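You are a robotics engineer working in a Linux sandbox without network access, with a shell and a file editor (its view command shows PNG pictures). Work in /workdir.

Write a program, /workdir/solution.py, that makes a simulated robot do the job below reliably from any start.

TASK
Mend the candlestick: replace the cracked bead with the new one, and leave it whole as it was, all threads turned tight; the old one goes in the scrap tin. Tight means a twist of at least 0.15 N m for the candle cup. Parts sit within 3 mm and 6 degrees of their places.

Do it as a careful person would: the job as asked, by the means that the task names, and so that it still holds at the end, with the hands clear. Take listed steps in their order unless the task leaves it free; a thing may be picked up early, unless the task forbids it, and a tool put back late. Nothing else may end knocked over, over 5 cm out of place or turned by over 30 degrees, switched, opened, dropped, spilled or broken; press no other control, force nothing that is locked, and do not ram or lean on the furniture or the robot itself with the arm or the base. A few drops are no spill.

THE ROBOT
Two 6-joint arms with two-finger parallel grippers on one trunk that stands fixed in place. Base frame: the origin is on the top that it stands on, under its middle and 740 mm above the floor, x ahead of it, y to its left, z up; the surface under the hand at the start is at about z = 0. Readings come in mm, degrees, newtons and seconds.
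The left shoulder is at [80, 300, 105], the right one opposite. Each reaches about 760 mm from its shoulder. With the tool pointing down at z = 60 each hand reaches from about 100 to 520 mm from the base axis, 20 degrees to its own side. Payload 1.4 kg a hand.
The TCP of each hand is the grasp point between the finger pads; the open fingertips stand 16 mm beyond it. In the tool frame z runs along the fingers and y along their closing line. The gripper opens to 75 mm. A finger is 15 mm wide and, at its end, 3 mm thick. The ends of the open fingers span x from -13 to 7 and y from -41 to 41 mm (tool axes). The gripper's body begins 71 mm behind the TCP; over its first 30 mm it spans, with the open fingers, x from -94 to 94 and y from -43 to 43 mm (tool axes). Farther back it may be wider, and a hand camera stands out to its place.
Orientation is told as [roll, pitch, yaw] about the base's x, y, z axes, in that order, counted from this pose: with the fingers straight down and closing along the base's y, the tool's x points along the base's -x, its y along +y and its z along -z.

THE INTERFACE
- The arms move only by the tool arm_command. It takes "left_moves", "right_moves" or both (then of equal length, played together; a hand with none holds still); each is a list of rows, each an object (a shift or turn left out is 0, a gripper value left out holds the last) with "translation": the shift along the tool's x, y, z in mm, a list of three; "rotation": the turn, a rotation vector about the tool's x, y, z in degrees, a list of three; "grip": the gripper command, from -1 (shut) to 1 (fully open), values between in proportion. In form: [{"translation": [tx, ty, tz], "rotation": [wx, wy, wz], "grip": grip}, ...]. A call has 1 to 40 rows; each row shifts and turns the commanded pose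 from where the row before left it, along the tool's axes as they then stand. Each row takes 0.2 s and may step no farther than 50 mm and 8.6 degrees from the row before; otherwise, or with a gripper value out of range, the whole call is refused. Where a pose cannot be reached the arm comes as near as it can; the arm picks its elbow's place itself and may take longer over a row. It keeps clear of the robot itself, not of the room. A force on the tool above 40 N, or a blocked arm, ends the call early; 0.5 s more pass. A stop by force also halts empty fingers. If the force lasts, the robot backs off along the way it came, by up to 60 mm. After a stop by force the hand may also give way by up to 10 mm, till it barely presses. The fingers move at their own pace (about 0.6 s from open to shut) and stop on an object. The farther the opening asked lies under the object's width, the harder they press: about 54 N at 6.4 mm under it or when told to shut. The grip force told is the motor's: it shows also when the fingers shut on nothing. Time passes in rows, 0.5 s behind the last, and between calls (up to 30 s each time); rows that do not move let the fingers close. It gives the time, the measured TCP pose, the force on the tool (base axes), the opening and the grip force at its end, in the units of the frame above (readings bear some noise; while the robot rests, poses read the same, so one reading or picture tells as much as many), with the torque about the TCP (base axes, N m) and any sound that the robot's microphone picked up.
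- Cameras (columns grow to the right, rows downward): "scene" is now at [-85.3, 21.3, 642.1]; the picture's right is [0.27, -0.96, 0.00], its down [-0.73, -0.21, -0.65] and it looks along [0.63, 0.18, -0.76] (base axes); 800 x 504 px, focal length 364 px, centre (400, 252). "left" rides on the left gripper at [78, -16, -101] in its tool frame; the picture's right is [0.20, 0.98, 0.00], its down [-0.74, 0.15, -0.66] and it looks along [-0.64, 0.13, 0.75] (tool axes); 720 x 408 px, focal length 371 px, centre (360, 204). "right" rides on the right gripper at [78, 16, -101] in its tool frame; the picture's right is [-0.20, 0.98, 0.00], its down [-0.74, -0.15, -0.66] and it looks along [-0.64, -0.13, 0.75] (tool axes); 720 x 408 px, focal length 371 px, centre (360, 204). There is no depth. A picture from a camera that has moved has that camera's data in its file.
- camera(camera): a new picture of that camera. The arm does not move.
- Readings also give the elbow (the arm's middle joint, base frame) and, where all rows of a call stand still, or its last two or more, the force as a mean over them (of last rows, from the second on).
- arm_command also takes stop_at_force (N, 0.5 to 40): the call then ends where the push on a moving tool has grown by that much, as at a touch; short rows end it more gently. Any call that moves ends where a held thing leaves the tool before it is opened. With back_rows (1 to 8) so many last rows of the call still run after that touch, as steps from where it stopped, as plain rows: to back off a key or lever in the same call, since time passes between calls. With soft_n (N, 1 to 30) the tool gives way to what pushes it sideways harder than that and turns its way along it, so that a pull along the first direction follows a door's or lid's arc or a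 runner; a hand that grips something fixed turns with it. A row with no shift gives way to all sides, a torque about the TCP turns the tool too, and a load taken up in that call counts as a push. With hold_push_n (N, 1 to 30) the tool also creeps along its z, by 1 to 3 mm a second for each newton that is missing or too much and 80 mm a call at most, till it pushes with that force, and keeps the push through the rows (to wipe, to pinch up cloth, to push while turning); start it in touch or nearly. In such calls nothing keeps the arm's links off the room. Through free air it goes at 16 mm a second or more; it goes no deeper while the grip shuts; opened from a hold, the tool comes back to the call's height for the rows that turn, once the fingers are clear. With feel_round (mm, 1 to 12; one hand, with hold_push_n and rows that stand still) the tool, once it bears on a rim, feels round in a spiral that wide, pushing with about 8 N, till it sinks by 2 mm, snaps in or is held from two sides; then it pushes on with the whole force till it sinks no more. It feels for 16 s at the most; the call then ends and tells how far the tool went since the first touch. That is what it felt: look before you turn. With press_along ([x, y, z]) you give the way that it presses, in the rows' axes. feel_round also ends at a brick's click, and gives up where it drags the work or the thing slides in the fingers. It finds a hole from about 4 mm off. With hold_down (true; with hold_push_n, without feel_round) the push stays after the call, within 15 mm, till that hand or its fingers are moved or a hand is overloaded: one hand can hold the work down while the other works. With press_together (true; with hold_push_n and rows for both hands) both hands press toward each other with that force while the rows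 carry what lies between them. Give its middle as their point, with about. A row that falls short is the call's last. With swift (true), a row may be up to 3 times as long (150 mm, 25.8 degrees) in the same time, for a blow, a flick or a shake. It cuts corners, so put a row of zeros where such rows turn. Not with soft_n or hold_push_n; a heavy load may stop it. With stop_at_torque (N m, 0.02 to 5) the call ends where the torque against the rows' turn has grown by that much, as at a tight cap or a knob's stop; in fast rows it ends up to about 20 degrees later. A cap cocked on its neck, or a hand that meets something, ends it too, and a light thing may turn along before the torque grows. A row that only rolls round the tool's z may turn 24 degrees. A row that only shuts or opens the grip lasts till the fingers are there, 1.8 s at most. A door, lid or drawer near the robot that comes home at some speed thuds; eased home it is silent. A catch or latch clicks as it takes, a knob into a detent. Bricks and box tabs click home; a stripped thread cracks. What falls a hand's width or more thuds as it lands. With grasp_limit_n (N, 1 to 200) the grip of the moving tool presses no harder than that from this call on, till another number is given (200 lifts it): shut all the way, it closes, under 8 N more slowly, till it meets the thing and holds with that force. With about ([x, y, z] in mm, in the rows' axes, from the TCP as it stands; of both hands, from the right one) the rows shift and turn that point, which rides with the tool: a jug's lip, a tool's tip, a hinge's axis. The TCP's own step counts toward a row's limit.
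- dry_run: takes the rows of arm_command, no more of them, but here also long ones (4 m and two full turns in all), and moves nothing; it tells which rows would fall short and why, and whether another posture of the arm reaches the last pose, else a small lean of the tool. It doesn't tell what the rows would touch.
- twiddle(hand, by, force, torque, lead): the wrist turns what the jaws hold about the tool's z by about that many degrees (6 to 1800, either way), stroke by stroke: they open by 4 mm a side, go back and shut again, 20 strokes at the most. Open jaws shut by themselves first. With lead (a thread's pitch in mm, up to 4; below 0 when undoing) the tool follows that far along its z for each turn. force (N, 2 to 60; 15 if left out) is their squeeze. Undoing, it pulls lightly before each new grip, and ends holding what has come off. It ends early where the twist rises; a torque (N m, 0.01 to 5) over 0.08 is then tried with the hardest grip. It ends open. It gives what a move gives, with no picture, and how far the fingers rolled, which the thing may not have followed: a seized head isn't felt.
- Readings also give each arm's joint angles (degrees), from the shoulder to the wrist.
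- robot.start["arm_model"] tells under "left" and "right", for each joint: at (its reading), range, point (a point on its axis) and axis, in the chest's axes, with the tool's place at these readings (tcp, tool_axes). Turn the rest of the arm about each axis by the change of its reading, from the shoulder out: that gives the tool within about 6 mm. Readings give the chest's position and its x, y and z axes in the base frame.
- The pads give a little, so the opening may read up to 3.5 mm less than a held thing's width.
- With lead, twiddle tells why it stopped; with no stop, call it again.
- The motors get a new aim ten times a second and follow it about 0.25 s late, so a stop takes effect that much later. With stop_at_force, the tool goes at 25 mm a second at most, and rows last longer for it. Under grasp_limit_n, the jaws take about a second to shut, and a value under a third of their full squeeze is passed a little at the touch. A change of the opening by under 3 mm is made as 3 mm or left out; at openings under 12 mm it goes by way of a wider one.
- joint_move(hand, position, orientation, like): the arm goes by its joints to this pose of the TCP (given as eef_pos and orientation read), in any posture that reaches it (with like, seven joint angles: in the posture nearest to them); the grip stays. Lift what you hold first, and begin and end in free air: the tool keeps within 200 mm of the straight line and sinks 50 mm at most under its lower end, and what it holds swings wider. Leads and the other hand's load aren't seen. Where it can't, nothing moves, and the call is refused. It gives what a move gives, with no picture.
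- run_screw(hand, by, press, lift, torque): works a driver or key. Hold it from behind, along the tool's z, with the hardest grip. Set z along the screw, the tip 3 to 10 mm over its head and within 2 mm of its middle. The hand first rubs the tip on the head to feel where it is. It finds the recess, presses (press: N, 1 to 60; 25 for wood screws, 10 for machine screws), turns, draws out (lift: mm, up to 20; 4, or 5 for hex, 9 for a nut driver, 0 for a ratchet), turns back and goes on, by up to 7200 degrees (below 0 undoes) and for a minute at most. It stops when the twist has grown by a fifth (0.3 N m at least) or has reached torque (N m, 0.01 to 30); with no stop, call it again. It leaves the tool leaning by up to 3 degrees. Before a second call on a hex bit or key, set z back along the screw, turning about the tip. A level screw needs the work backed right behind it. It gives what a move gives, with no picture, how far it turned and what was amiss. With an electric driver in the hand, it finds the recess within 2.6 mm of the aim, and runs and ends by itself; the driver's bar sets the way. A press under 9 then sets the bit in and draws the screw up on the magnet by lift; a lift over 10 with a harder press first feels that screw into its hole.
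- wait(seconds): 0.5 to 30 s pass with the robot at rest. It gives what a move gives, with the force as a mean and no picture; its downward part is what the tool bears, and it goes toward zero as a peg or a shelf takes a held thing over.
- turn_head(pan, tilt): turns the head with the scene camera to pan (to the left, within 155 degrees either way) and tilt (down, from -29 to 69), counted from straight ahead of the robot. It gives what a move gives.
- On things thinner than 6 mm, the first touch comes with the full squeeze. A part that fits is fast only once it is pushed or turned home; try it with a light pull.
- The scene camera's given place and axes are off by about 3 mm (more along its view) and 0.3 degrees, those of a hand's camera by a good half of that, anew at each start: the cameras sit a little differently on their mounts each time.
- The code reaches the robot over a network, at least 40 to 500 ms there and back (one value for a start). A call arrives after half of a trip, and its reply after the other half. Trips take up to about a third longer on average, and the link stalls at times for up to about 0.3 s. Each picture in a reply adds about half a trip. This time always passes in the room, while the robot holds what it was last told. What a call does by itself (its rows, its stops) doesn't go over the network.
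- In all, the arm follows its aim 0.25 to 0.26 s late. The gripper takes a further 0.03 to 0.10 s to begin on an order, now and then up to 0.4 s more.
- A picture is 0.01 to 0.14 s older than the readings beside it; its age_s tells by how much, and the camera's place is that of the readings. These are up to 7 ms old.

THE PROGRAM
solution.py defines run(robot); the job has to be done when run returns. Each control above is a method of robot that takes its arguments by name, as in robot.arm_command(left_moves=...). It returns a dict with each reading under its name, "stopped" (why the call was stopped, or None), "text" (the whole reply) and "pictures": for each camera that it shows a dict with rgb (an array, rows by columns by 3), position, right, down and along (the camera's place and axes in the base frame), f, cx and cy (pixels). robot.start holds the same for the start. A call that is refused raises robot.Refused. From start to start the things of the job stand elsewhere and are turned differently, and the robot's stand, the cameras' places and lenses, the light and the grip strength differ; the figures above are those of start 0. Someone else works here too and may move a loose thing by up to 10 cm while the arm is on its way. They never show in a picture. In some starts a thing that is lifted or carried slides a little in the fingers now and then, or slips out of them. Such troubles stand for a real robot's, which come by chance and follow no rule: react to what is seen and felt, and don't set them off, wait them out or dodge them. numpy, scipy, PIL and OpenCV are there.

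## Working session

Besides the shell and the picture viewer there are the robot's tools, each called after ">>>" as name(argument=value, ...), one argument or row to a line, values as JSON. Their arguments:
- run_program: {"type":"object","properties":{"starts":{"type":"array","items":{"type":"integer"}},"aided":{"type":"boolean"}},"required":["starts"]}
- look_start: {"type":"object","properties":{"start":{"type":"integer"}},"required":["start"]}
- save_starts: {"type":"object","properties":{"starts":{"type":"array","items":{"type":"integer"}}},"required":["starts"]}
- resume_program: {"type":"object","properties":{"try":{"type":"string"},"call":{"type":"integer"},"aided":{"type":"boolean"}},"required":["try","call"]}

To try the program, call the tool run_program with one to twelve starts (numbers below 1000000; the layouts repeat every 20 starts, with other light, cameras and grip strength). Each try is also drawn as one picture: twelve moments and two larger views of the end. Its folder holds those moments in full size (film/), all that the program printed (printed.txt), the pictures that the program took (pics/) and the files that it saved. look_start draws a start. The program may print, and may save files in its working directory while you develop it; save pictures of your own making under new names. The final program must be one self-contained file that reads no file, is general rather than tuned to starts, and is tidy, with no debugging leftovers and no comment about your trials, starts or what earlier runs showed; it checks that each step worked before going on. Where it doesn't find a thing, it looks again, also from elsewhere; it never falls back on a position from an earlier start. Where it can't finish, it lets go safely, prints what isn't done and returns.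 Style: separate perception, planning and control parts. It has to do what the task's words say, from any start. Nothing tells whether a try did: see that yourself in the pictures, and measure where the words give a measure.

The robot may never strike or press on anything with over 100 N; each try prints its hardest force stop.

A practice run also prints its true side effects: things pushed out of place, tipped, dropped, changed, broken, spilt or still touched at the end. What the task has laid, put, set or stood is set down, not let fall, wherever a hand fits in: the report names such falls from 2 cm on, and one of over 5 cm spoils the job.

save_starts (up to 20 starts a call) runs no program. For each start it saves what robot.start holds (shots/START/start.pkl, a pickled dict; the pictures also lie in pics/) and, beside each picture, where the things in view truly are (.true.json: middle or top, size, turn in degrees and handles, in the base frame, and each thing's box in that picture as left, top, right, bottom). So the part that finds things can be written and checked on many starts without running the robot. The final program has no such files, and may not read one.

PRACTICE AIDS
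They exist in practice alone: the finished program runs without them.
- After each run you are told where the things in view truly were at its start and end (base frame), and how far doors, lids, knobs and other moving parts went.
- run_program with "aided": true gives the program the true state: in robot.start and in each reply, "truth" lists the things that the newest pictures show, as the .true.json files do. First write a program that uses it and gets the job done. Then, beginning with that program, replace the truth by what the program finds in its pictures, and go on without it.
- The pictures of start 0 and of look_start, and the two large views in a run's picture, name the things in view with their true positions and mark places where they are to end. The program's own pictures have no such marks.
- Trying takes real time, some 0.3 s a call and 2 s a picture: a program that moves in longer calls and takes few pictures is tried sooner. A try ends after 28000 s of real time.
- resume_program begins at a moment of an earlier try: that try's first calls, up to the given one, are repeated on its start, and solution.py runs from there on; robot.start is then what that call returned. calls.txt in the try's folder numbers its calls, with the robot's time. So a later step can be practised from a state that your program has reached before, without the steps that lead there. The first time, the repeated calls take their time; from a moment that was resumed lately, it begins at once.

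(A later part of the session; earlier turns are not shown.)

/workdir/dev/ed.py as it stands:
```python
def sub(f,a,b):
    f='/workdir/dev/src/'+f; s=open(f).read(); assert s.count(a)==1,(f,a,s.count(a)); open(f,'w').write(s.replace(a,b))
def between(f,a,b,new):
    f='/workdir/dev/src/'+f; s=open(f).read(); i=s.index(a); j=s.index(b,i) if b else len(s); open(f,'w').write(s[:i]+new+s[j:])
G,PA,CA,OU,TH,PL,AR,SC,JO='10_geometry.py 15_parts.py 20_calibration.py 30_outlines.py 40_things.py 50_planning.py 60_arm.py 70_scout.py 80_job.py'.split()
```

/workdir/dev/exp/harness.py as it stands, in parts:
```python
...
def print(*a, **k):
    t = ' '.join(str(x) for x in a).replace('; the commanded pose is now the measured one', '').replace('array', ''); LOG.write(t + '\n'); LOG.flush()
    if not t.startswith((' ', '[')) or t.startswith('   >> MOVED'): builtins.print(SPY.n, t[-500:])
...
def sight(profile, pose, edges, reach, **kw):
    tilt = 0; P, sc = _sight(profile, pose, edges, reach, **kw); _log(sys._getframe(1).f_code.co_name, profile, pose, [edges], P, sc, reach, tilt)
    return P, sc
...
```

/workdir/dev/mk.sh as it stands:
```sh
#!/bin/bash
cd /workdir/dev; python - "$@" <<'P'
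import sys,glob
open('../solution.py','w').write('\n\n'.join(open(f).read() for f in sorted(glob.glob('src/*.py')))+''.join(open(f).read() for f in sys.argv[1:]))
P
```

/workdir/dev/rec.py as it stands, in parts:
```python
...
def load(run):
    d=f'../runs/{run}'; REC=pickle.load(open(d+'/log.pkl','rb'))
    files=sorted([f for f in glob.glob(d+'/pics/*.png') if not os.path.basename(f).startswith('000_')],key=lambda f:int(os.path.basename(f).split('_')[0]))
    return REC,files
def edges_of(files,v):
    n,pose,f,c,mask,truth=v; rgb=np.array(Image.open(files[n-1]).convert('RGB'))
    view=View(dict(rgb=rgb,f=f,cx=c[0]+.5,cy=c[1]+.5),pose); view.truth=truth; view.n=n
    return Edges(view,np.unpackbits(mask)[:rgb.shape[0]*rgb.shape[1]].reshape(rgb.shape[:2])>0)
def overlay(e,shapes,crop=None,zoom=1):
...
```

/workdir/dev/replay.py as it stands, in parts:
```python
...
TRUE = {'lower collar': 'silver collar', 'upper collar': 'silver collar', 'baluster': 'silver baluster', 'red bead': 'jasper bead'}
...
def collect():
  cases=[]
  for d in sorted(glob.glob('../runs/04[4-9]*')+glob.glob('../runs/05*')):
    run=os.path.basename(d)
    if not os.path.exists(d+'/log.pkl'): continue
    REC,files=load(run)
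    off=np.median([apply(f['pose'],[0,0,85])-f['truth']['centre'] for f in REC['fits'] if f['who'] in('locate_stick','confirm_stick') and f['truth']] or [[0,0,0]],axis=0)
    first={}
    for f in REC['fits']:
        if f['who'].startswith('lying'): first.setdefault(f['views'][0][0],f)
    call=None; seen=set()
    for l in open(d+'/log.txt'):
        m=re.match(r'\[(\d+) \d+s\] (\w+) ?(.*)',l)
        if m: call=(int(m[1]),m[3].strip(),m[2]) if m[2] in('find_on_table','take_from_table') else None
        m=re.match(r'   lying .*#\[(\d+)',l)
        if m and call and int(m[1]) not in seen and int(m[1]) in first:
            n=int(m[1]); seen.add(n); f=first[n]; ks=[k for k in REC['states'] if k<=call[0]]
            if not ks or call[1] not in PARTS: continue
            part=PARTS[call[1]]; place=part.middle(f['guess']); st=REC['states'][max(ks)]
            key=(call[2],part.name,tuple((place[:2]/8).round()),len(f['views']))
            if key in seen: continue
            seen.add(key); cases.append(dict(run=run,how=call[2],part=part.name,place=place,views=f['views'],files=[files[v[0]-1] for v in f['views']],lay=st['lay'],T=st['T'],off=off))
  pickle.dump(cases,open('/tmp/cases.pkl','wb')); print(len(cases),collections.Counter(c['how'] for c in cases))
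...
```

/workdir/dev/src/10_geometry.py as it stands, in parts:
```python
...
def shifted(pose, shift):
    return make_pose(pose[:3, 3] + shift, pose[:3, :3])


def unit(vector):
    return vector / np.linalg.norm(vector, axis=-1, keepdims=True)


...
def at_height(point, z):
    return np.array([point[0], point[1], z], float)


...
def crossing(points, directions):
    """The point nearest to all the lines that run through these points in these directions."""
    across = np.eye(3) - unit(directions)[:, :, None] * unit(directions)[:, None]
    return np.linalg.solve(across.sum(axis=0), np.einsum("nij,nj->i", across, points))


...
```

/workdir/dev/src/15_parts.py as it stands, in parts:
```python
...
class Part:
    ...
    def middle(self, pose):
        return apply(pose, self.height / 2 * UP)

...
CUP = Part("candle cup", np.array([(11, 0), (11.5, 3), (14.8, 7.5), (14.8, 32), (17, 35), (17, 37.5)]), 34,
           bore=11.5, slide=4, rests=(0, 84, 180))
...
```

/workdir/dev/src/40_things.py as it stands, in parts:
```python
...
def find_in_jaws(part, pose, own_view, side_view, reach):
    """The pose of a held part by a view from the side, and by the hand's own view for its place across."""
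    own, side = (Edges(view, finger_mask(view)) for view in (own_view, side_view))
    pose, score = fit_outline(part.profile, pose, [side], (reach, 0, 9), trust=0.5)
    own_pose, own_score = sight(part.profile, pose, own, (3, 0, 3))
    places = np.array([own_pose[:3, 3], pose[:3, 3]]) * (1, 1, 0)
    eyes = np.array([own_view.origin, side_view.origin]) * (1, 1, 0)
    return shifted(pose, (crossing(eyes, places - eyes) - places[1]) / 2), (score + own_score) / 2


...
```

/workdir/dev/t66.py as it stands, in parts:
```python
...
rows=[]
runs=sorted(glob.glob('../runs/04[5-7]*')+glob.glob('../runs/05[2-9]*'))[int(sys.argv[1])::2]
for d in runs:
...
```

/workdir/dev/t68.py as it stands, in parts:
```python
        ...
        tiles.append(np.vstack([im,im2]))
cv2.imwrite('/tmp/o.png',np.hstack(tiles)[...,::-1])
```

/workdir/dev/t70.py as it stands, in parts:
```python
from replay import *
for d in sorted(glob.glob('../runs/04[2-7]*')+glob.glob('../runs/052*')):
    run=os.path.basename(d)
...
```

```bash
cd /workdir/runs; for r in 68 73 88; do echo == $r; awk '/thread_on left candle cup/{p=1} p&&!/find_rod|find_in_jaws/{print} /Trouble|_hold_foot/{p=0}' 059_start$r/log.txt | sed 's/np.float64//g' | cut -c1-140; done | head -120
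```

```text
== 68
[534 1246s] thread_on left candle cup
   offset [-0.8 -1.2  9.3] ('true', ([-1.,  0.]), (8.25), 1) hold [-2.3 -1.  10.3]
[542 1264s] _feel_for_hole left  candle cup
   feel [-0.4  0.6 -2.5] goal [-0.  0.] [-0.6, -0.9, 4.0] 31.2 (([1. , 2. , 0.2]), 2, 0)
   feel [ 0.9 -1.4 -3. ] goal [ 3.5 -1.5] [-1.4, 1.3, 4.3] 30.6 (([1. , 1. , 0.2]), 2, 0)
   passes 1 [ 0.5 -1.6 -3. ]
   offset [ 4.3 -2.1  0.2] ('true', ([ 3., -1.]), (0.25), 2) hold [-2.4 -0.7  9.8]
Trouble: the candle cup did not find the rod.
[575 1347s] thread_on left candle cup
   offset [-5.7  5.   7. ] ('true', ([-6.,  5.]), (6.25), 1) hold [ 4.7 -0.1  8.9]
   offset [-0.3  1.2  7. ] ('true', ([-1.,  1.]), (6.25), 1) hold [ 3.9 -0.1  8.7]
[589 1371s] _feel_for_hole left  candle cup
   feel [-1.5 -1.2 -5.1] goal [-0.  0.] [1.7, 0.8, -0.1] 26.0 (([ 0. ,  0. , -4.8]), 0, 0)
   passes 0 [-1.1 -1.  -5.1]
   offset [ 1.  -0.3 -4.1] ('true', ([0., 0.]), (-4.75), 0) hold [ 3.7 -0.1  8.8]
   stages 1 [ 0.4 -0.3  2.3]
   confirm_stick #[125] 0.37 at [200.9 142.8  -0.2] d [ 0.6  0.6 -1.5] | candlestick foot err [-4.1 -2.2 -0.2] t0 y-116.0
[598 1388s] tighten_cup
   locate_stick #[126] 0.44 at [201.4 142.7  -0.3] d [ 0.5 -0.2 -0.3] | candlestick foot err [-3.6 -2.3 -0.3] t0 y-116.0
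[600 1392s] _hold_foot 
== 73
[495 949s] thread_on left candle cup
   offset [0.6 3.2 8.5] ('true', ([-1.,  1.]), (8.25), 1) hold [1.4 1.2 8.7]
[505 965s] _feel_for_hole left  candle cup
   feel [-0.5 -0.2 -1.2] goal [-0.  0.] [0.4, -0.3, 3.3] 29.5 (([-1. , -2. ,  0.2]), 0, 0)
   feel [ 0.7 -1.6 -1.1] goal [ 2.6 -2.8] [-0.3, 0.4, 3.6] 29.8 (([ 0. , -3. ,  0.2]), 2, 0)
   feel [-2.3  1.4 -1.1] goal [-1.8  4.3] [0.8, -0.9, 5.2] 28.8 (([-2. , -2. ,  0.2]), 4, 0)
   feel [-1.  -2.3 -1.1] goal [-1.6 -5.2] [-1.1, 2.3, 2.7] 28.9 (([-1. , -3. ,  0.2]), 1, 0)
   feel [ 0.5  1.5 -1.3] goal [2.8 5.5] [0.5, -1.3, 3.2] 28.7 (([-1. , -2. ,  0.2]), 1, 0)
   feel [-5.6 -0.2 -1.5] goal [-7.7 -0.4] [1.5, 1.2, 2.9] 28.3 (([-4. , -1. ,  0.2]), 4, 0)
   feel [ 2.2  0.2 -1.6] goal [6.6 0.3] [-2.2, 0.6, 4.7] 27.9 (([ 0. , -3. ,  0.2]), 2, 0)
   feel [-4.3  0.5 -1.7] goal [-7.2  2.2] [1.9, -1.5, 5.4] 28.1 (([-4. , -1. ,  0.2]), 0, 0)
   feel [ 1.4 -3.8 -1.5] goal [ 3.9 -6. ] [-1.2, 2.5, 3.3] 28.2 (([ 1. , -4. ,  0.2]), 2, 0)
   feel [-1.1  3.4 -1.7] goal [-2.8  6.7] [2.3, -2.9, 5.1] 27.6 (([-2. ,  1. ,  0.2]), 1, 0)
   feel [-1.9 -1.9 -1.2] goal [-4.6 -6. ] [-1.9, 3.0, 2.6] 28.0 (([-2. , -1. ,  0.2]), 2, 0)
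   feel [ 1.6  2.3 -1.4] goal [5.  6.6] [-2.1, -0.1, 1.4] 27.8 (([-1. , -1. ,  0.2]), 2, 0)
   feel [-3.3 -1.9 -1.5] goal [-7.1 -4.5] [2.7, 0.1, 3.5] 27.9 (([-3. , -2. ,  0.2]), 2, 0)
   feel [ 3.7 -1.1 -1.5] goal [ 8.4 -1.1] [-2.3, 0.0, 4.8] 28.2 (([ 1. , -3. ,  0.2]), 3, 0)
   feel [-4.8  0.7 -1.8] goal [-8.2  2.6] [2.6, -1.2, 4.0] 27.9 (([-5. ,  0. ,  0.2]), 1, 0)
   feel [-1.  -4.2 -1.4] goal [ 1.8 -8.2] [-2.9, 1.7, 3.2] 27.7 (([-1. , -4. ,  0.2]), 1, 0)
Trouble: the candle cup did not find the rod.
[551 1057s] thread_on left candle cup
   !! 552 1058.6 stopped in row 5 (left hand): the held thing left the tool None twist -0.02 w 23.5 74.8 yaw -1.3
SLIP ['candle cup'] [369.2, 309.5, 152.1] [([364.0, 368.0, 16.0], 84)]
Trouble: stopped in row 5 (left hand): the held thing left the tool.
[598 1168s] thread_on left candle cup
   offset [-2.8  1.9  5.7] ('true', ([-4.,  3.]), (5.25), 1) hold [3.6 0.6 9. ]
[606 1185s] _feel_for_hole left  candle cup
   feel [-0.8  0.  -0.8] goal [-0.  0.] [0.5, -0.6, 4.2] 29.5 (([-1. , -1. ,  0.2]), 1, 0)
   feel [ 0.9 -2.  -0.8] goal [ 2.5 -2.8] [-1.0, 1.5, 3.5] 29.7 (([ 0. , -1. ,  0.2]), 4, 0)
   feel [-0.9  1.6 -0.8] goal [-1.6  4.1] [1.4, -2.5, 4.9] 29.9 (([-1. , -1. ,  0.2]), 1, 0)
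   feel [-1.3 -1.9 -1. ] goal [-1.7 -5.2] [-1.6, 1.8, 2.8] 29.3 (([-1. , -1. ,  0.2]), 0, 0)
   feel [ 0.5  2.5 -0.9] goal [3.  5.7] [-0.5, -2.5, 3.6] 30.2 (([-1. , -1. ,  0.2]), 2, 0)
   feel [-4.7  0.  -1.1] goal [-7.3 -0.2] [2.2, -0.3, 3.1] 29.5 (([-3. ,  0. ,  0.2]), 4, 0)
   feel [ 3.3 -0.2 -1. ] goal [6.7 0.2] [-1.8, 0.0, 2.9] 29.8 (([ 0. , -2. ,  0.2]), 7, 0)
   feel [-4.7  1.1 -1.4] goal [-6.8  2.2] [0.7, 0.1, 3.6] 29.8 (([-3. ,  0. ,  0.2]), 5, 0)
   feel [ 2.7 -4.  -1.5] goal [ 3.4 -5.5] [-1.2, 1.5, 3.2] 29.7 (([ 1. , -1. ,  0.2]), 8, 0)
   feel [-1.5  2.  -1.4] goal [-2.2  5.5] [1.3, -2.1, 5.1] 29.4 (([-2. , -1. ,  0.2]), 2, 0)
   feel [-2.7 -1.9 -1.4] goal [-4.4 -5.5] [-0.7, 1.8, 2.1] 29.2 (([-2. ,  0. ,  0.2]), 1, 0)
   feel [ 0.3  2.7 -1.5] goal [4.8 6.2] [-2.7, -0.1, 3.0] 29.4 (([-1. ,  1. ,  0.2]), 2, 0)
   feel [-3.1 -1.5 -1.5] goal [-7.2 -4.4] [3.0, 0.0, 3.7] 29.7 (([-2. ,  0. ,  0.2]), 1, 0)
   feel [ 6.  -2.1 -2. ] goal [ 8.4 -1.2] [-2.0, -0.3, 3.8] 30.0 (([ 2. , -2. ,  0.2]), 11, 0)
   feel [-4.9  1.3 -2. ] goal [-7.1  2.3] [1.9, -1.1, 3.6] 29.8 (([-4. ,  1. ,  0.2]), 4, 0)
   feel [ 0.6 -2.9 -1.8] goal [ 1.4 -6.9] [-1.4, 1.9, 2.3] 29.2 (([-1. , -1. ,  0.2]), 6, 0)
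Trouble: the candle cup did not find the rod.
[653 1275s] thread_on left candle cup
   offset [-3.4  2.3 10.1] ('true', ([-4.,  2.]), (10.25), 1) hold [0.4 0.8 7.4]
[664 1294s] _feel_for_hole left  candle cup
   feel [-1.1  0.8 -4.9] goal [-0.  0.] [1.7, -1.5, 2.0] 26.5 (([-1. ,  0. , -4.8]), 0, 0)
   passes 0 [-1.3  0.4 -4.9]
   offset [ 0.9 -0.2 -4.4] ('true', ([0., 0.]), (-4.75), 0) hold [0.5 1.2 7.3]
   stages 1 [1.2 0.9 2. ]
   confirm_stick #[140] 0.37 at [331.1 130.6  -0. ] d [ 0.5  0.9 -1. ] | candlestick foot err [-8.9 -3.4 -0. ] t0 y-89.0
[673 1307s] tighten_cup
   locate_stick #[141, 142] 0.28 at [331.3 131.1   0.3] d [0.2 0.5 0.3] | candlestick foot err [-8.7 -2.9  0.3] t0 y-89.0
[677 1314s] _hold_foot 
== 88
[479 930s] thread_on left candle cup
   offset [-1.3 -0.5  7.6] ('true', ([-1.,  1.]), (7.25), 1) hold [-0.5 -0.8 11. ]
[487 945s] _feel_for_hole left  candle cup
   feel [-1.  -0.4 -1.6] goal [-0.  0.] [0.5, -0.7, 4.2] 31.0 (([1. , 2. , 0.2]), 1, 0)
   feel [ 0.2  0.2 -2.3] goal [3.4 1.7] [-0.8, -0.7, 4.4] 31.5 (([1. , 2. , 0.2]), 1, 0)
   feel [-3.8 -0.6 -1.8] goal [-5.6 -0.6] [2.1, 0.0, 3.5] 30.8 (([0. , 2. , 0.2]), 4, 0)
   feel [ 1.7 -2.8 -2.4] goal [ 4.5 -3. ] [-0.8, 0.4, 3.0] 30.8 (([2. , 0. , 0.2]), 4, 0)
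   feel [-3.7  1.  -1.8] goal [-4.   3.9] [0.8, -0.7, 2.9] 30.6 (([-1. ,  3. ,  0.2]), 2, 0)
   feel [-1.5 -3.3 -2. ] goal [-1.3 -5.4] [0.6, 2.6, 2.3] 30.1 (([0. , 1. , 0.2]), 3, 0)
   feel [-0.6  0.7 -1.9] goal [1.3 5.5] [-0.7, -3.0, 4.6] 30.2 (([1. , 3. , 0.2]), 1, 0)
   feel [-2.  -3.6 -2.3] goal [-4.2 -6.3] [0.7, 1.1, 3.0] 30.2 (([0. , 1. , 0.2]), 3, 0)
   feel [ 1.1  0.1 -2.6] goal [7.3 2.1] [-2.0, 0.2, 3.7] 30.1 (([1. , 2. , 0.2]), 2, 0)
   passes 8 [ 0.8 -0.2 -2.6]
   offset [ 3.8 -0.   0.7] ('true', ([4., 1.]), (0.25), 1) hold [-0.9  0.1 10.3]
Trouble: the candle cup did not find the rod.
[527 1026s] thread_on left candle cup
   offset [-4.5  5.   6. ] ('true', ([-5.,  5.]), (5.25), 1) hold [3.2 0.2 8.9]
   offset [-1.2  0.3  6.4] ('true', ([-1.,  1.]), (5.25), 1) hold [ 3.1 -0.8  9.1]
[538 1044s] _feel_for_hole left  candle cup
   feel [-1.9 -0.2 -4.9] goal [-0.  0.] [0.1, -2.8, 3.2] 31.7 (([ 0. ,  1. , -4.8]), 0, 0)
   passes 0 [-2.2 -0.5 -4.9]
   offset [ 0.  -1.1 -4.2] ('true', ([0., 0.]), (-4.75), 0) hold [ 2.6 -0.2  9.3]
   stages 1 [-1.1 -1.2  2. ]
   confirm_stick #[114] 0.37 at [202.7 150.8  -0.7] d [ 0.4  0.5 -2. ] | candlestick foot err [-3.3  2.8 -0.7] t0 y-118.0
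[547 1058s] tighten_cup
   locate_stick #[115] 0.44 at [202.9 151.4  -0.2] d [ 0.2  0.7 -0.2] | candlestick foot err [-3.1  3.4 -0.2] t0 y-118.0
[549 1060s] _hold_foot 
```

```bash
cd /workdir/runs; for r in 68 73 88; do echo == $r; awk '/thread_on left candle cup/{p=1} p&&/find_rod|find_in_jaws|offset/{print} /_feel_for/{p=0}' 059_start$r/log.txt | sed 's/np.float64//g' | cut -c1-140; done | head -60
```

```text
== 68
   find_rod #[110] 0.40 at [200.2 142.1   2.9] d [0.  0.  1.9] | candlestick foot err [-4.8 -2.9  2.9] t0 y-116.0
   find_rod #[111] 0.38 at [200.3 142.1   2.3] d [ 0.1 -0.1  1.2] | candlestick foot err [-4.7 -2.9  2.3] t0 y-116.0
   find_in_jaws #[111] 0.41 at [199.9 141.8 181.6] d [ 1.  -1.1  1.6] | candle cup err [-4.1 -3.3  3.4] t1 y-120.0
   find_in_jaws #[110] 0.30 at [198.6 140.3 181.4] d [-1.3 -1.5 -0.2] | candle cup err [-5.4 -4.8  2.1] t1 y-120.0
   offset [-0.8 -1.2  9.3] ('true', ([-1.,  0.]), (8.25), 1) hold [-2.3 -1.  10.3]
   find_rod #[119] 0.37 at [200.4 142.6   3. ] d [-0.5 -0.6  1.6] | candlestick foot err [-4.6 -2.4  3. ] t0 y-116.0
   find_rod #[120] 0.38 at [200.8 143.2   2.3] d [0. 0. 1.] | candlestick foot err [-4.2 -1.8  2.3] t0 y-116.0
   find_in_jaws #[120] 0.37 at [194.9 147.6 179.3] d [-2.5  2.8 -1.5] | candle cup err [-4.2 -2.4  3.1] t1 y-107.0
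   find_in_jaws #[119] 0.25 at [194.7 147.4 178.8] d [-0.2 -0.2 -0.5] | candle cup err [-4.4 -2.6  2.6] t1 y-107.0
   offset [-5.7  5.   7. ] ('true', ([-6.,  5.]), (6.25), 1) hold [ 4.7 -0.1  8.9]
   find_rod #[121] 0.41 at [200.3 142.2   2.8] d [0.  0.  1.5] | candlestick foot err [-4.7 -2.8  2.8] t0 y-116.0
   find_rod #[122] 0.41 at [200.3 142.2   2.3] d [0. 0. 1.] | candlestick foot err [-4.7 -2.8  2.3] t0 y-116.0
   find_in_jaws #[122] 0.37 at [200.  143.4 179.3] d [ 0.3 -0.3  1.6] | candle cup err [-3.8 -2.7  3.1] t1 y-107.0
   find_in_jaws #[121] 0.23 at [200.  143.3 179.1] d [-0.1 -0.1 -0.2] | candle cup err [-3.9 -2.8  2.8] t1 y-107.0
   offset [-0.3  1.2  7. ] ('true', ([-1.,  1.]), (6.25), 1) hold [ 3.9 -0.1  8.7]
== 73
   find_rod #[108] 0.35 at [330.7 129.9   0.5] d [-0.1 -0.1  0. ] | candlestick foot err [-9.3 -4.1  0.5] t0 y-90.0
   find_rod #[109] 0.32 at [330.8 130.1   0.5] d [0. 0. 0.] | candlestick foot err [-9.2 -3.9  0.5] t0 y-90.0
   find_in_jaws #[109] 0.30 at [331. 132. 179.] d [-0.1  0.1 -0.7] | candle cup err [-8.  -3.2  0.8] t1 y-83.0
   find_in_jaws #[108] 0.29 at [331.9 134.1 179.1] d [0.9 2.  0.1] | candle cup err [-7.  -1.2  0.9] t1 y-83.0
   offset [0.6 3.2 8.5] ('true', ([-1.,  1.]), (8.25), 1) hold [1.4 1.2 8.7]
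   find_rod #[128] 0.32 at [330.6 130.4   0.9] d [-0.1 -0.1  0.9] | candlestick foot err [-9.4 -2.6  0.9] t0 y-90.0
   find_rod #[129] 0.32 at [330.8 130.4   0.5] d [ 0.1 -0.   0.5] | candlestick foot err [-9.2 -2.6  0.5] t0 y-90.0
   find_in_jaws #[129] 0.29 at [327.7 131.6 176.2] d [-1.3  0.8 -2.1] | candle cup err [-8.3 -4.4  1. ] t1 y179.0
   find_in_jaws #[128] 0.25 at [328.3 132.8 176.5] d [0.6 1.2 0.2] | candle cup err [-7.7 -3.2  1.2] t1 y179.0
   offset [-2.8  1.9  5.7] ('true', ([-4.,  3.]), (5.25), 1) hold [3.6 0.6 9. ]
   find_rod #[136] 0.33 at [330.7 129.7   0.6] d [ 0.1  0.1 -0.4] | candlestick foot err [-9.3 -3.3  0.6] t0 y-90.0
   find_rod #[137] 0.33 at [330.6 129.6   0.5] d [ 0.   0.  -0.5] | candlestick foot err [-9.4 -3.4  0.5] t0 y-90.0
   find_in_jaws #[137] 0.28 at [327.1 131.3 180.6] d [-0.6  0.4 -0.4] | candle cup err [-8.9 -3.9  0.3] t1 y-179.0
   find_in_jaws #[136] 0.30 at [327.8 132.8 180.6] d [0.7 1.5 0. ] | candle cup err [-8.2 -2.4  0.3] t1 y-179.0
   offset [-3.4  2.3 10.1] ('true', ([-4.,  2.]), (10.25), 1) hold [0.4 0.8 7.4]
== 88
   find_rod #[99] 0.46 at [202.4 150.5   2.4] d [0.  0.  1.9] | candlestick foot err [-3.6  2.5  2.4] t0 y-117.0
   find_rod #[100] 0.41 at [202.4 150.5   2.2] d [0.  0.  1.8] | candlestick foot err [-3.6  2.5  2.2] t0 y-117.0
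   find_in_jaws #[100] 0.39 at [201.4 150.8 179.8] d [ 0.9 -0.9  0.2] | candle cup err [-3.6  1.7  2.5] t1 y-117.0
   find_in_jaws #[99] 0.29 at [200.3 149.5 179.5] d [-1.  -1.2 -0.2] | candle cup err [-4.7  0.4  2.3] t1 y-117.0
   offset [-1.3 -0.5  7.6] ('true', ([-1.,  1.]), (7.25), 1) hold [-0.5 -0.8 11. ]
   find_rod #[108] 0.51 at [202.5 150.2   1.8] d [0.5 0.6 0.5] | candlestick foot err [-3.5  2.2  1.8] t0 y-117.0
   find_rod #[109] 0.41 at [201.9 149.6   2.1] d [-0.1  0.1  0.8] | candlestick foot err [-4.1  1.6  2.1] t0 y-117.0
   find_in_jaws #[109] 0.40 at [197.6 155.2 178.1] d [-1.5  1.6 -1.4] | candle cup err [-3.4  2.1  2.8] t1 y-120.0
   find_in_jaws #[108] 0.27 at [197.9 155.6 177.7] d [ 0.3  0.4 -0.4] | candle cup err [-3.1  2.5  2.5] t1 y-120.0
   offset [-4.5  5.   6. ] ('true', ([-5.,  5.]), (5.25), 1) hold [3.2 0.2 8.9]
   find_rod #[110] 0.50 at [202.3 150.3   2.5] d [0.  0.  1.1] | candlestick foot err [-3.7  2.3  2.5] t0 y-117.0
   find_rod #[111] 0.41 at [202.3 150.3   2.1] d [0.  0.  0.8] | candlestick foot err [-3.7  2.3  2.1] t0 y-117.0
   find_in_jaws #[111] 0.38 at [201.5 151.5 178.5] d [-0.2  0.2  0.6] | candle cup err [-3.4  2.3  3.2] t1 y-120.0
   find_in_jaws #[110] 0.26 at [200.2 150.  177.7] d [-1.3 -1.5 -0.8] | candle cup err [-4.7  0.8  2.5] t1 y-120.0
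   offset [-1.2  0.3  6.4] ('true', ([-1.,  1.]), (5.25), 1) hold [ 3.1 -0.8  9.1]
```

```bash
cd /workdir/dev; cat > t71.py <<'E'
from replay import *
res=collections.defaultdict(list); tiles=[]
for d in sorted(glob.glob('../runs/04[2-7]*')+glob.glob('../runs/05[29]*')):
    run=os.path.basename(d)
    if not os.path.exists(d+'/log.pkl'): continue
    REC,files=load(run); F=REC['fits']
    for i,f in enumerate(F[:-1]):
        if f['who']=='find_in_jaws' and F[i+1]['who']=='find_in_jaws' and F[i-1]['who']=='find_rod' and f['reach'][0]>6 and f['truth'] and F[i-1]['truth']:
            own=F[i+1]; arm=[a for a in f['arms'] if a[2]][0]; y=arm[0][:3,1]
            eyes=np.array([F[i-2]['views'][0][1][:3,3],F[i-1]['views'][0][1][:3,3]])*(1,1,0); pl=np.array([F[i-2]['pose'][:3,3],F[i-1]['pose'][:3,3]])*(1,1,0)
            stick=crossing(eyes,pl-eyes); off=stick-at_height(F[i-1]['truth']['centre'],0); t=np.array(f['truth']['centre'])+off
            if f['truth']['name']!=TRUE.get(arm[2],arm[2]) or f['truth']['tilt']>4: continue
            pl=np.array([own['pose'][:3,3],f['pose'][:3,3]])*(1,1,0); c=crossing(eyes,pl-eyes)
            res[arm[2]].append([(f['guess'][:3,3]-t)@y,(f['pose'][:3,3]-t)@y,(c-t)@y])
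            if arm[2]=='candle cup' and abs((c-t)@y)>1.8 and len(tiles)<6:
                e=edges_of(files,own['views'][0]); tiles.append(overlay(e,[(CUP.profile,own['pose'],(0,255,0))],(CUP.middle(own['pose']),170,150),3))
for k,v in res.items():
    v=np.array(v); print(k,len(v),'rms guess,side,own',np.sqrt((v**2).mean(0)),'mix',[round(float(np.sqrt(((v[:,1]*(1-w)+w*v[:,2])**2).mean())),2) for w in (0,.15,.3,.5,.7)])
cv2.imwrite('/tmp/o.png',np.vstack([np.hstack(tiles[:3]),np.hstack(tiles[3:6])])[...,::-1])
E
./py t71.py
```

```text
new bead 84 rms guess,side,own [0.83 0.83 1.  ] mix [0.83, 0.77, 0.75, 0.76, 0.83]
lower collar 89 rms guess,side,own [0.98 0.98 1.35] mix [0.98, 0.92, 0.9, 0.94, 1.07]
baluster 65 rms guess,side,own [0.95 0.95 0.91] mix [0.95, 0.85, 0.77, 0.73, 0.76]
upper collar 69 rms guess,side,own [0.95 0.95 1.22] mix [0.95, 0.88, 0.86, 0.89, 0.99]
red bead 66 rms guess,side,own [0.89 0.89 0.75] mix [0.89, 0.8, 0.73, 0.67, 0.67]
drip pan 66 rms guess,side,own [0.97 0.97 1.1 ] mix [0.97, 0.88, 0.83, 0.82, 0.89]
candle cup 69 rms guess,side,own [1.09 1.09 1.28] mix [1.09, 1.03, 1.0, 1.01, 1.08]
```

View /tmp/o.png

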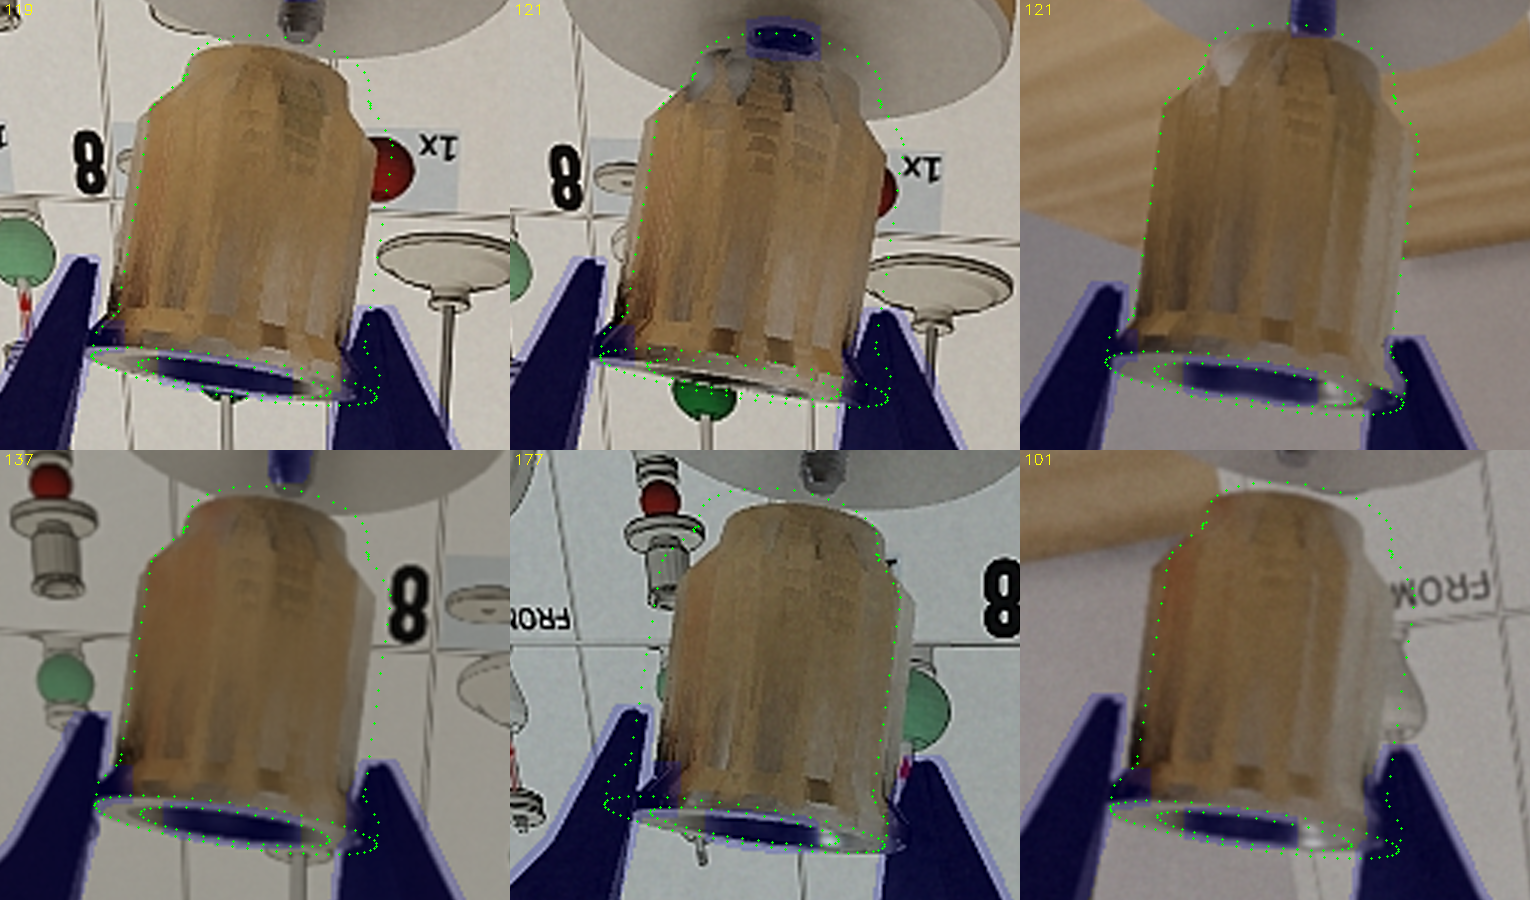

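```bash
cd /workdir/dev; cat > t72.py <<'E'
from replay import *
res=collections.defaultdict(list); al=collections.defaultdict(list)
for d in sorted(glob.glob('../runs/04[5-7]*')+glob.glob('../runs/05[29]*')):
    run=os.path.basename(d)
    if not os.path.exists(d+'/log.pkl'): continue
    REC,files=load(run); F=REC['fits']
    for i,f in enumerate(F[:-1]):
        if f['who']=='find_in_jaws' and F[i+1]['who']=='find_in_jaws' and F[i-1]['who']=='find_rod' and f['reach'][0]>6 and f['truth'] and F[i-1]['truth']:
            own=F[i+1]; arm=[a for a in f['arms'] if a[2]][0]; y=arm[0][:3,1]
            eyes=np.array([F[i-2]['views'][0][1][:3,3],F[i-1]['views'][0][1][:3,3]])*(1,1,0); pl=np.array([F[i-2]['pose'][:3,3],F[i-1]['pose'][:3,3]])*(1,1,0)
            stick=crossing(eyes,pl-eyes); off=stick-at_height(F[i-1]['truth']['centre'],0); t=np.array(f['truth']['centre'])+off
            if f['truth']['name']!=TRUE.get(arm[2],arm[2]) or f['truth']['tilt']>4: continue
            e=edges_of(files,own['views'][0]); P,sc=sight(own['profile'],own['guess'],e,(3,10,3))
            cs=[crossing(eyes,np.array([p[:3,3],f['pose'][:3,3]])*(1,1,0)-eyes) for p in (own['pose'],P)]
            res[arm[2]].append([(f['pose'][:3,3]-t)@y,*[(c-t)@y for c in cs]]); al[arm[2]].append([(P-own['guess'])[:3,3]@unit((P[:3,3]-eyes[0])*(1,1,0)),own['score'],sc])
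for k,v in res.items():
    v=np.array(v); print(k,len(v),'rms side,own,new',np.sqrt((v**2).mean(0)),'max',np.abs(v).max(0),'mix',[round(float(np.sqrt(((v[:,0]*(1-w)+w*v[:,2])**2).mean())),2) for w in (.3,.5,.7,.85)],'along',np.mean(al[k],0),np.std(al[k],0)[0].round(1))
E
./py t72.py
```

```text
lower collar 42 rms side,own,new [1.09 1.41 1.15] max [2.41 3.65 2.78] mix [0.92, 0.9, 0.95, 1.04] along [8.88 0.3  0.38] 2.0
baluster 38 rms side,own,new [1.03 0.87 0.87] max [1.94 2.46 2.54] mix [0.84, 0.77, 0.76, 0.8] along [1.74 0.37 0.44] 1.3
upper collar 37 rms side,own,new [1.03 1.26 1.13] max [2.49 3.57 3.28] mix [0.9, 0.89, 0.94, 1.02] along [9.32 0.29 0.37] 1.0
red bead 34 rms side,own,new [0.99 0.82 0.83] max [2.43 1.83 1.71] mix [0.8, 0.73, 0.72, 0.76] along [-0.13  0.74  0.66] 4.0
drip pan 36 rms side,own,new [1.09 0.95 0.59] max [1.98 2.7  1.64] mix [0.79, 0.63, 0.53, 0.53] along [5.72 0.43 0.48] 1.8
candle cup 39 rms side,own,new [1.15 1.29 1.01] max [3.35 3.13 2.76] mix [1.0, 0.94, 0.93, 0.96] along [3.96 0.29 0.43] 1.0
new bead 44 rms side,own,new [0.92 1.14 1.  ] max [2.54 3.14 2.94] mix [0.8, 0.78, 0.83, 0.9] along [0.79 0.61 0.56] 5.0
```

```bash
cd /workdir/dev; cat > /tmp/e.py <<'E'
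from ed import *
sub(TH,'sight(part.profile, pose, own, (3, 0, 3))','sight(part.profile, pose, own, (3, 10, 3))')
sub(TH,'shifted(pose, (crossing(eyes, places - eyes) - places[1]) / 2)','shifted(pose, 0.6 * (crossing(eyes, places - eyes) - places[1]))')
E
PYTHONPATH=. python /tmp/e.py; cd ../runs; grep -B16 -A3 "not seen in the jaws" 059_start74/log.txt | sed 's/np.float64//g' | cut -c1-160;  grep -B4 -A14 "drip pan is not where" 059_start71/log.txt | sed 's/np.float64//g' | cut -c1-160;  grep -B22 -A1 "upper collar did not" 059_start68/log.txt | sed 's/np.float64//g' | cut -c1-160
```

```text
   confirm_part #[96] 0.63 at [364.7  13.   -0.4] d [-0.  -0.1  0.2] | drip pan err [-5.3  1.  -0.6] t0 y-39.0
   width -1.8999999999999986
[466 1064s] thread_on left drip pan
   find_rod #[97] 0.56 at [286.8 158.3   1.8] d [0.  0.  0.6] | candlestick foot err [-5.2  0.3  1.8] t0 y-27.0
   find_rod #[98] 0.48 at [286.8 158.3   2.2] d [0. 0. 1.] | candlestick foot err [-5.2  0.3  2.2] t0 y-27.0
   find_in_jaws #[98] 0.28 at [284.2 160.1 179.7] d [-1.9  1.2 -1.1] | drip pan err [-3.8  0.1  1.4] t1 y-43.0
   find_in_jaws #[97] 0.40 at [284.2 160.1 179.2] d [ 0.   0.  -0.5] | drip pan err [-3.8  0.1  0.9] t1 y-43.0
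   offset [-2.6  1.8  7.5] ('true', ([-4.,  2.]), (8.25), 1) hold [2.6 0.  9.3]
[475 1084s] _feel_for_hole left  drip pan
   feel [-0.5 -0.2 -1.7] goal [-0.  0.] [-0.2, -0.5, 4.6] 25.8 (([-2. , -2. ,  0.2]), 0, 0)
   feel [ 0.9 -0.3 -9.5] goal [ 2.5 -2.9] [1.3, 0.3, 0.9] 30.8 (([ 0. , -1. , -7.8]), 12, 0)
   passes 1 [ 1.2  0.2 -9.5]
   find_rod #[99] 0.55 at [287.  158.7   1.8] d [0.  0.  0.6] | candlestick foot err [-5.   0.7  1.8] t0 y-27.0
   find_rod #[100] 0.53 at [287.1 158.6   2. ] d [ 0.1 -0.1  0.9] | candlestick foot err [-4.9  0.6  2. ] t0 y-27.0
   find_in_jaws #[100] 0.12 at [287.6 158.8 159.7] d [-0.5  0.3 -1.6] | drip pan err [-3.4  1.7 -2.5] t9 y-44.0
   find_in_jaws #[99] 0.17 at [286.4 156.  159. ] d [-1.3 -2.7 -0.8] | drip pan err [-4.7 -1.  -3.3] t9 y-44.0
Trouble: the drip pan is not seen in the jaws.
[480 1090s] recover
   locate_stick #[101] 0.36 at [285.5 162.8   1. ] d [-1.3  4.5  1. ] | candlestick foot err [-6.5  4.8  1. ] t0 y-27.0
[486 1119s] park left drip pan
   confirm_stick #[96] 0.42 at [196.4  67.7  -0.4] d [-0.7 -0.9  0.5] | candlestick foot err [-6.6 -1.3 -0.4] t0 y-69.0
[500 1129s] take_from_table drip pan
   lying drip pan tilt 0 h 0 (2.4s) #[97, 98] 0.69 at [373.1  37.2  -5.7] d [ 2.6 -2.9 -2.8] | drip pan err [-11.9  -1.8  -6. ] t0 y-54.0
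   confirm_part #[99] 0.08 at [377.7  41.   -2.6] d [4.6 3.9 3.1] | drip pan err [ 42.7 -33.   -2.8] t0 y-54.0
Trouble: the drip pan is not where it was.
[506 1143s] recover
   locate_stick #[100, 101] 0.30 at [192.6  68.5   2. ] d [-3.8  0.8  2. ] | candlestick foot err [-10.4  -0.5   2. ] t0 y-69.0
[516 1177s] find drip pan
[516 1177s] finds_on_rod drip pan
   locate_stick #[102, 103] 0.30 at [191.9  68.2   1.7] d [-0.7 -0.3  1.7] | candlestick foot err [-11.1  -0.8   1.7] t0 y-69.0
   -> False
[522 1192s] find_on_table drip pan 
   lying drip pan tilt 0 h 0 (2.0s) #[104, 105] 0.72 at [324.5  72.7  -5.5] d [-21.2  -4.8 -10.7] | drip pan err [-10.5  -1.3  -5.7] t0 y-54.0
   lying drip pan tilt 165 h -165 (2.8s) #[104, 105] 0.00 at [380.1  65.7  11.7] d [  4.4 -11.8   6.5] | drip pan err [43.5 -8.7 -1.8] t0 y-54.0
   lying drip pan tilt 25 h -10 (3.0s) #[104, 105] 0.00 at [346.7 120.3  28.7] d [-14.   16.7  23.4] | drip pan err [14.5 45.8 27.8] t0 y-54.0
   lying drip pan tilt 0 h 0 (1.7s) #[104, 105] 0.44 at [321.2  77.2  -2.5] d [ -9.5 -26.3  -7.8] | drip pan err [-13.8   3.2  -2.8] t0 y-54.0
   lying drip pan tilt 0 h 0 (1.6s) #[104, 105] 0.72 at [323.1  72.6  -5. ] d [  7.4  -4.9 -10.3] | drip pan err [-11.9  -1.4  -5.3] t0 y-54.0
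   lying drip pan tilt 0 h 0 (1.5s) #[104, 105] 0.73 at [323.1  72.6  -4.4] d [-7.6 21.  -9.6] | drip pan err [-11.9  -1.4  -4.6] t0 y-54.0
   lying drip pan tilt 25 h -5 (2.0s) #[104, 105] 0.00 at [344.7  56.3  22.4] d [-16.    4.7  17.1] | drip pan err [ 12.5 -18.   21.5] t0 y-54.0
   find_rod #[77] 0.33 at [202.3 135.2   0.5] d [-0.1 -0.  -3.4] | candlestick foot err [-2.7 -9.8  0.5] t0 y-116.0
   find_rod #[78] 0.51 at [202.4 135.2   2.8] d [ 0.  0. -1.] | candlestick foot err [-2.6 -9.8  2.8] t0 y-116.0
   find_in_jaws #[78] 0.40 at [198.5 143.  186.5] d [-0.1  0.7  2.5] | silver collar err [-5.5 -0.   3.5] t0 y179.0
   find_in_jaws #[77] 0.23 at [200.7 143.8 186.5] d [2.2 0.8 0. ] | silver collar err [-3.2  0.8  3.5] t0 y179.0
   offset [-1.1  3.8 13.6] ('true', ([-1., -2.]), (13.0), 0) hold [-5.2  1.8  8.7]
[399 934s] _feel_for_hole left  upper collar
   feel [-0.9 -0.1 -0.3] goal [-0.  0.] [0.3, 0.0, 5.2] 31.9 (([ 1., -6.,  0.]), 1, 0)
   feel [ 0.3  0.2 -0.9] goal [3.7 1. ] [-1.6, 0.0, 2.9] 31.4 (([ 1., -6.,  0.]), 0, 0)
   feel [-3.2 -0.   0.1] goal [-5.6  0.5] [0.9, -0.4, 5.9] 31.4 (([-1., -6.,  0.]), 2, 0)
   feel [ 1.2 -1.9 -1.3] goal [ 4. -4.] [-0.9, 0.9, 3.2] 31.8 (([ 2., -8.,  0.]), 1, 0)
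   feel [-2.3  2.6  0.2] goal [-3.6  5.2] [0.4, -1.7, 5.2] 31.3 (([-1., -4.,  0.]), 2, 0)
   feel [-2.6 -2.9 -1.6] goal [-2.6 -5.6] [0.4, 1.8, 2.5] 30.7 (([-1., -8.,  0.]), 2, 0)
   feel [-0.6  2.9 -1. ] goal [2.6 5.7] [-2.5, -0.5, 2.7] 31.3 (([ 0., -4.,  0.]), 1, 0)
   feel [-3.8 -3.1 -0.1] goal [-5. -5.] [0.9, 2.4, 5.5] 31.2 (([-2., -8.,  0.]), 2, 0)
   feel [-0.6 -1.1 -1.6] goal [6.6 0.6] [-3.4, -0.7, 2.3] 31.2 (([-1., -8.,  0.]), 1, 0)
   feel [-5.8 -0.6 -0.1] goal [-8.1  0.7] [2.2, 0.3, 5.5] 31.6 (([-3., -6.,  0.]), 2, 0)
   feel [-1.4 -3.5 -1.8] goal [ 3.  -6.5] [-1.8, 1.7, 4.1] 30.7 (([-1., -9.,  0.]), 1, 0)
   feel [-4.   4.4 -0.3] goal [-3.3  7.1] [1.8, -0.5, 5.0] 31.0 (([-2., -2.,  0.]), 1, 0)
   feel [-1.2 -4.2 -1.8] goal [ 0.6 -6.8] [-0.7, 2.1, 4.4] 30.7 (([ 0., -9.,  0.]), 1, 0)
   feel [ 0.2  4.2 -0. ] goal [4.  5.7] [-1.4, -1.9, 2.5] 31.4 (([ 1., -3.,  0.]), 1, 0)
   feel [-3.9 -3.1 -0.1] goal [-5.4 -5.4] [1.3, 2.5, 4.2] 31.1 (([-2., -8.,  0.]), 2, 0)
   feel [-1.  -1.3 -1.6] goal [ 7.2 -1.9] [-1.9, -0.1, 2.9] 30.9 (([-1., -8.,  0.]), 1, 0)
Trouble: the upper collar did not find the rod.
[415 966s] recover
```

```bash
cat /workdir/dev/exp/drops.py
```

```text
# ---- practice only: let the held part fall in the middle of some carries
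_send = Arm._send
DROP = dict(n=0, at=None, rng=None, last=None)
def _dropping_send(s, commands, opening=None, **options):
    if DROP['rng'] is None:
        DROP['rng'] = np.random.default_rng(int(abs(SPY.start['left_eef_pos'][0]) * 1000 + abs(SPY.start['pictures']['scene']['f']) * 100) + DROP.get('salt', 0))
        DROP['at'] = sorted(DROP['rng'].choice(15, DROP.get('count', 3), replace=False))
    names = [sys._getframe(k).f_code.co_name for k in range(1, 6)]
    if s.held and 'go' in names and names[4] != 'rest' and 'rest' not in names and len(commands) > 5 and s.hold is not DROP['last']:
        DROP['last'] = s.hold; DROP['n'] += 1
        if DROP['n'] - 1 in DROP['at']:
            k = int(DROP['rng'].integers(2, len(commands) - 1)); goal = commands[k]
            rows = []
            _send(s, commands[:k], opening, **options)
            w = s.opening; s._call([{'grip': s._grip_value(w + 8)}]); s._call([{'grip': s._grip_value(w - 10)}])
            name = TRUE.get(s.held.name, s.held.name); r = SPY.camera(camera='scene')
            print('DROP', s.held.name, s.pose[:3, 3].round(), [(t['centre'], t['tilt']) for t in r.get('truth') or [] if t['name'] == name])
            s.held = None; s._start_afresh(); raise Trouble('dropped')
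    return _send(s, commands, opening, **options)
Arm._send = _dropping_send
```

```bash
cd /workdir/dev; ./mk.sh exp/harness.py exp/drops.py; cp -r src bak/src_060; python -c "import ast;ast.parse(open('/workdir/solution.py').read())"; tail -5 ../solution.py | cut -c1-100
```

```text
            name = TRUE.get(s.held.name, s.held.name); r = SPY.camera(camera='scene')
            print('DROP', s.held.name, s.pose[:3, 3].round(), [(t['centre'], t['tilt']) for t in r.g
            s.held = None; s._start_afresh(); raise Trouble('dropped')
    return _send(s, commands, opening, **options)
Arm._send = _dropping_send
```

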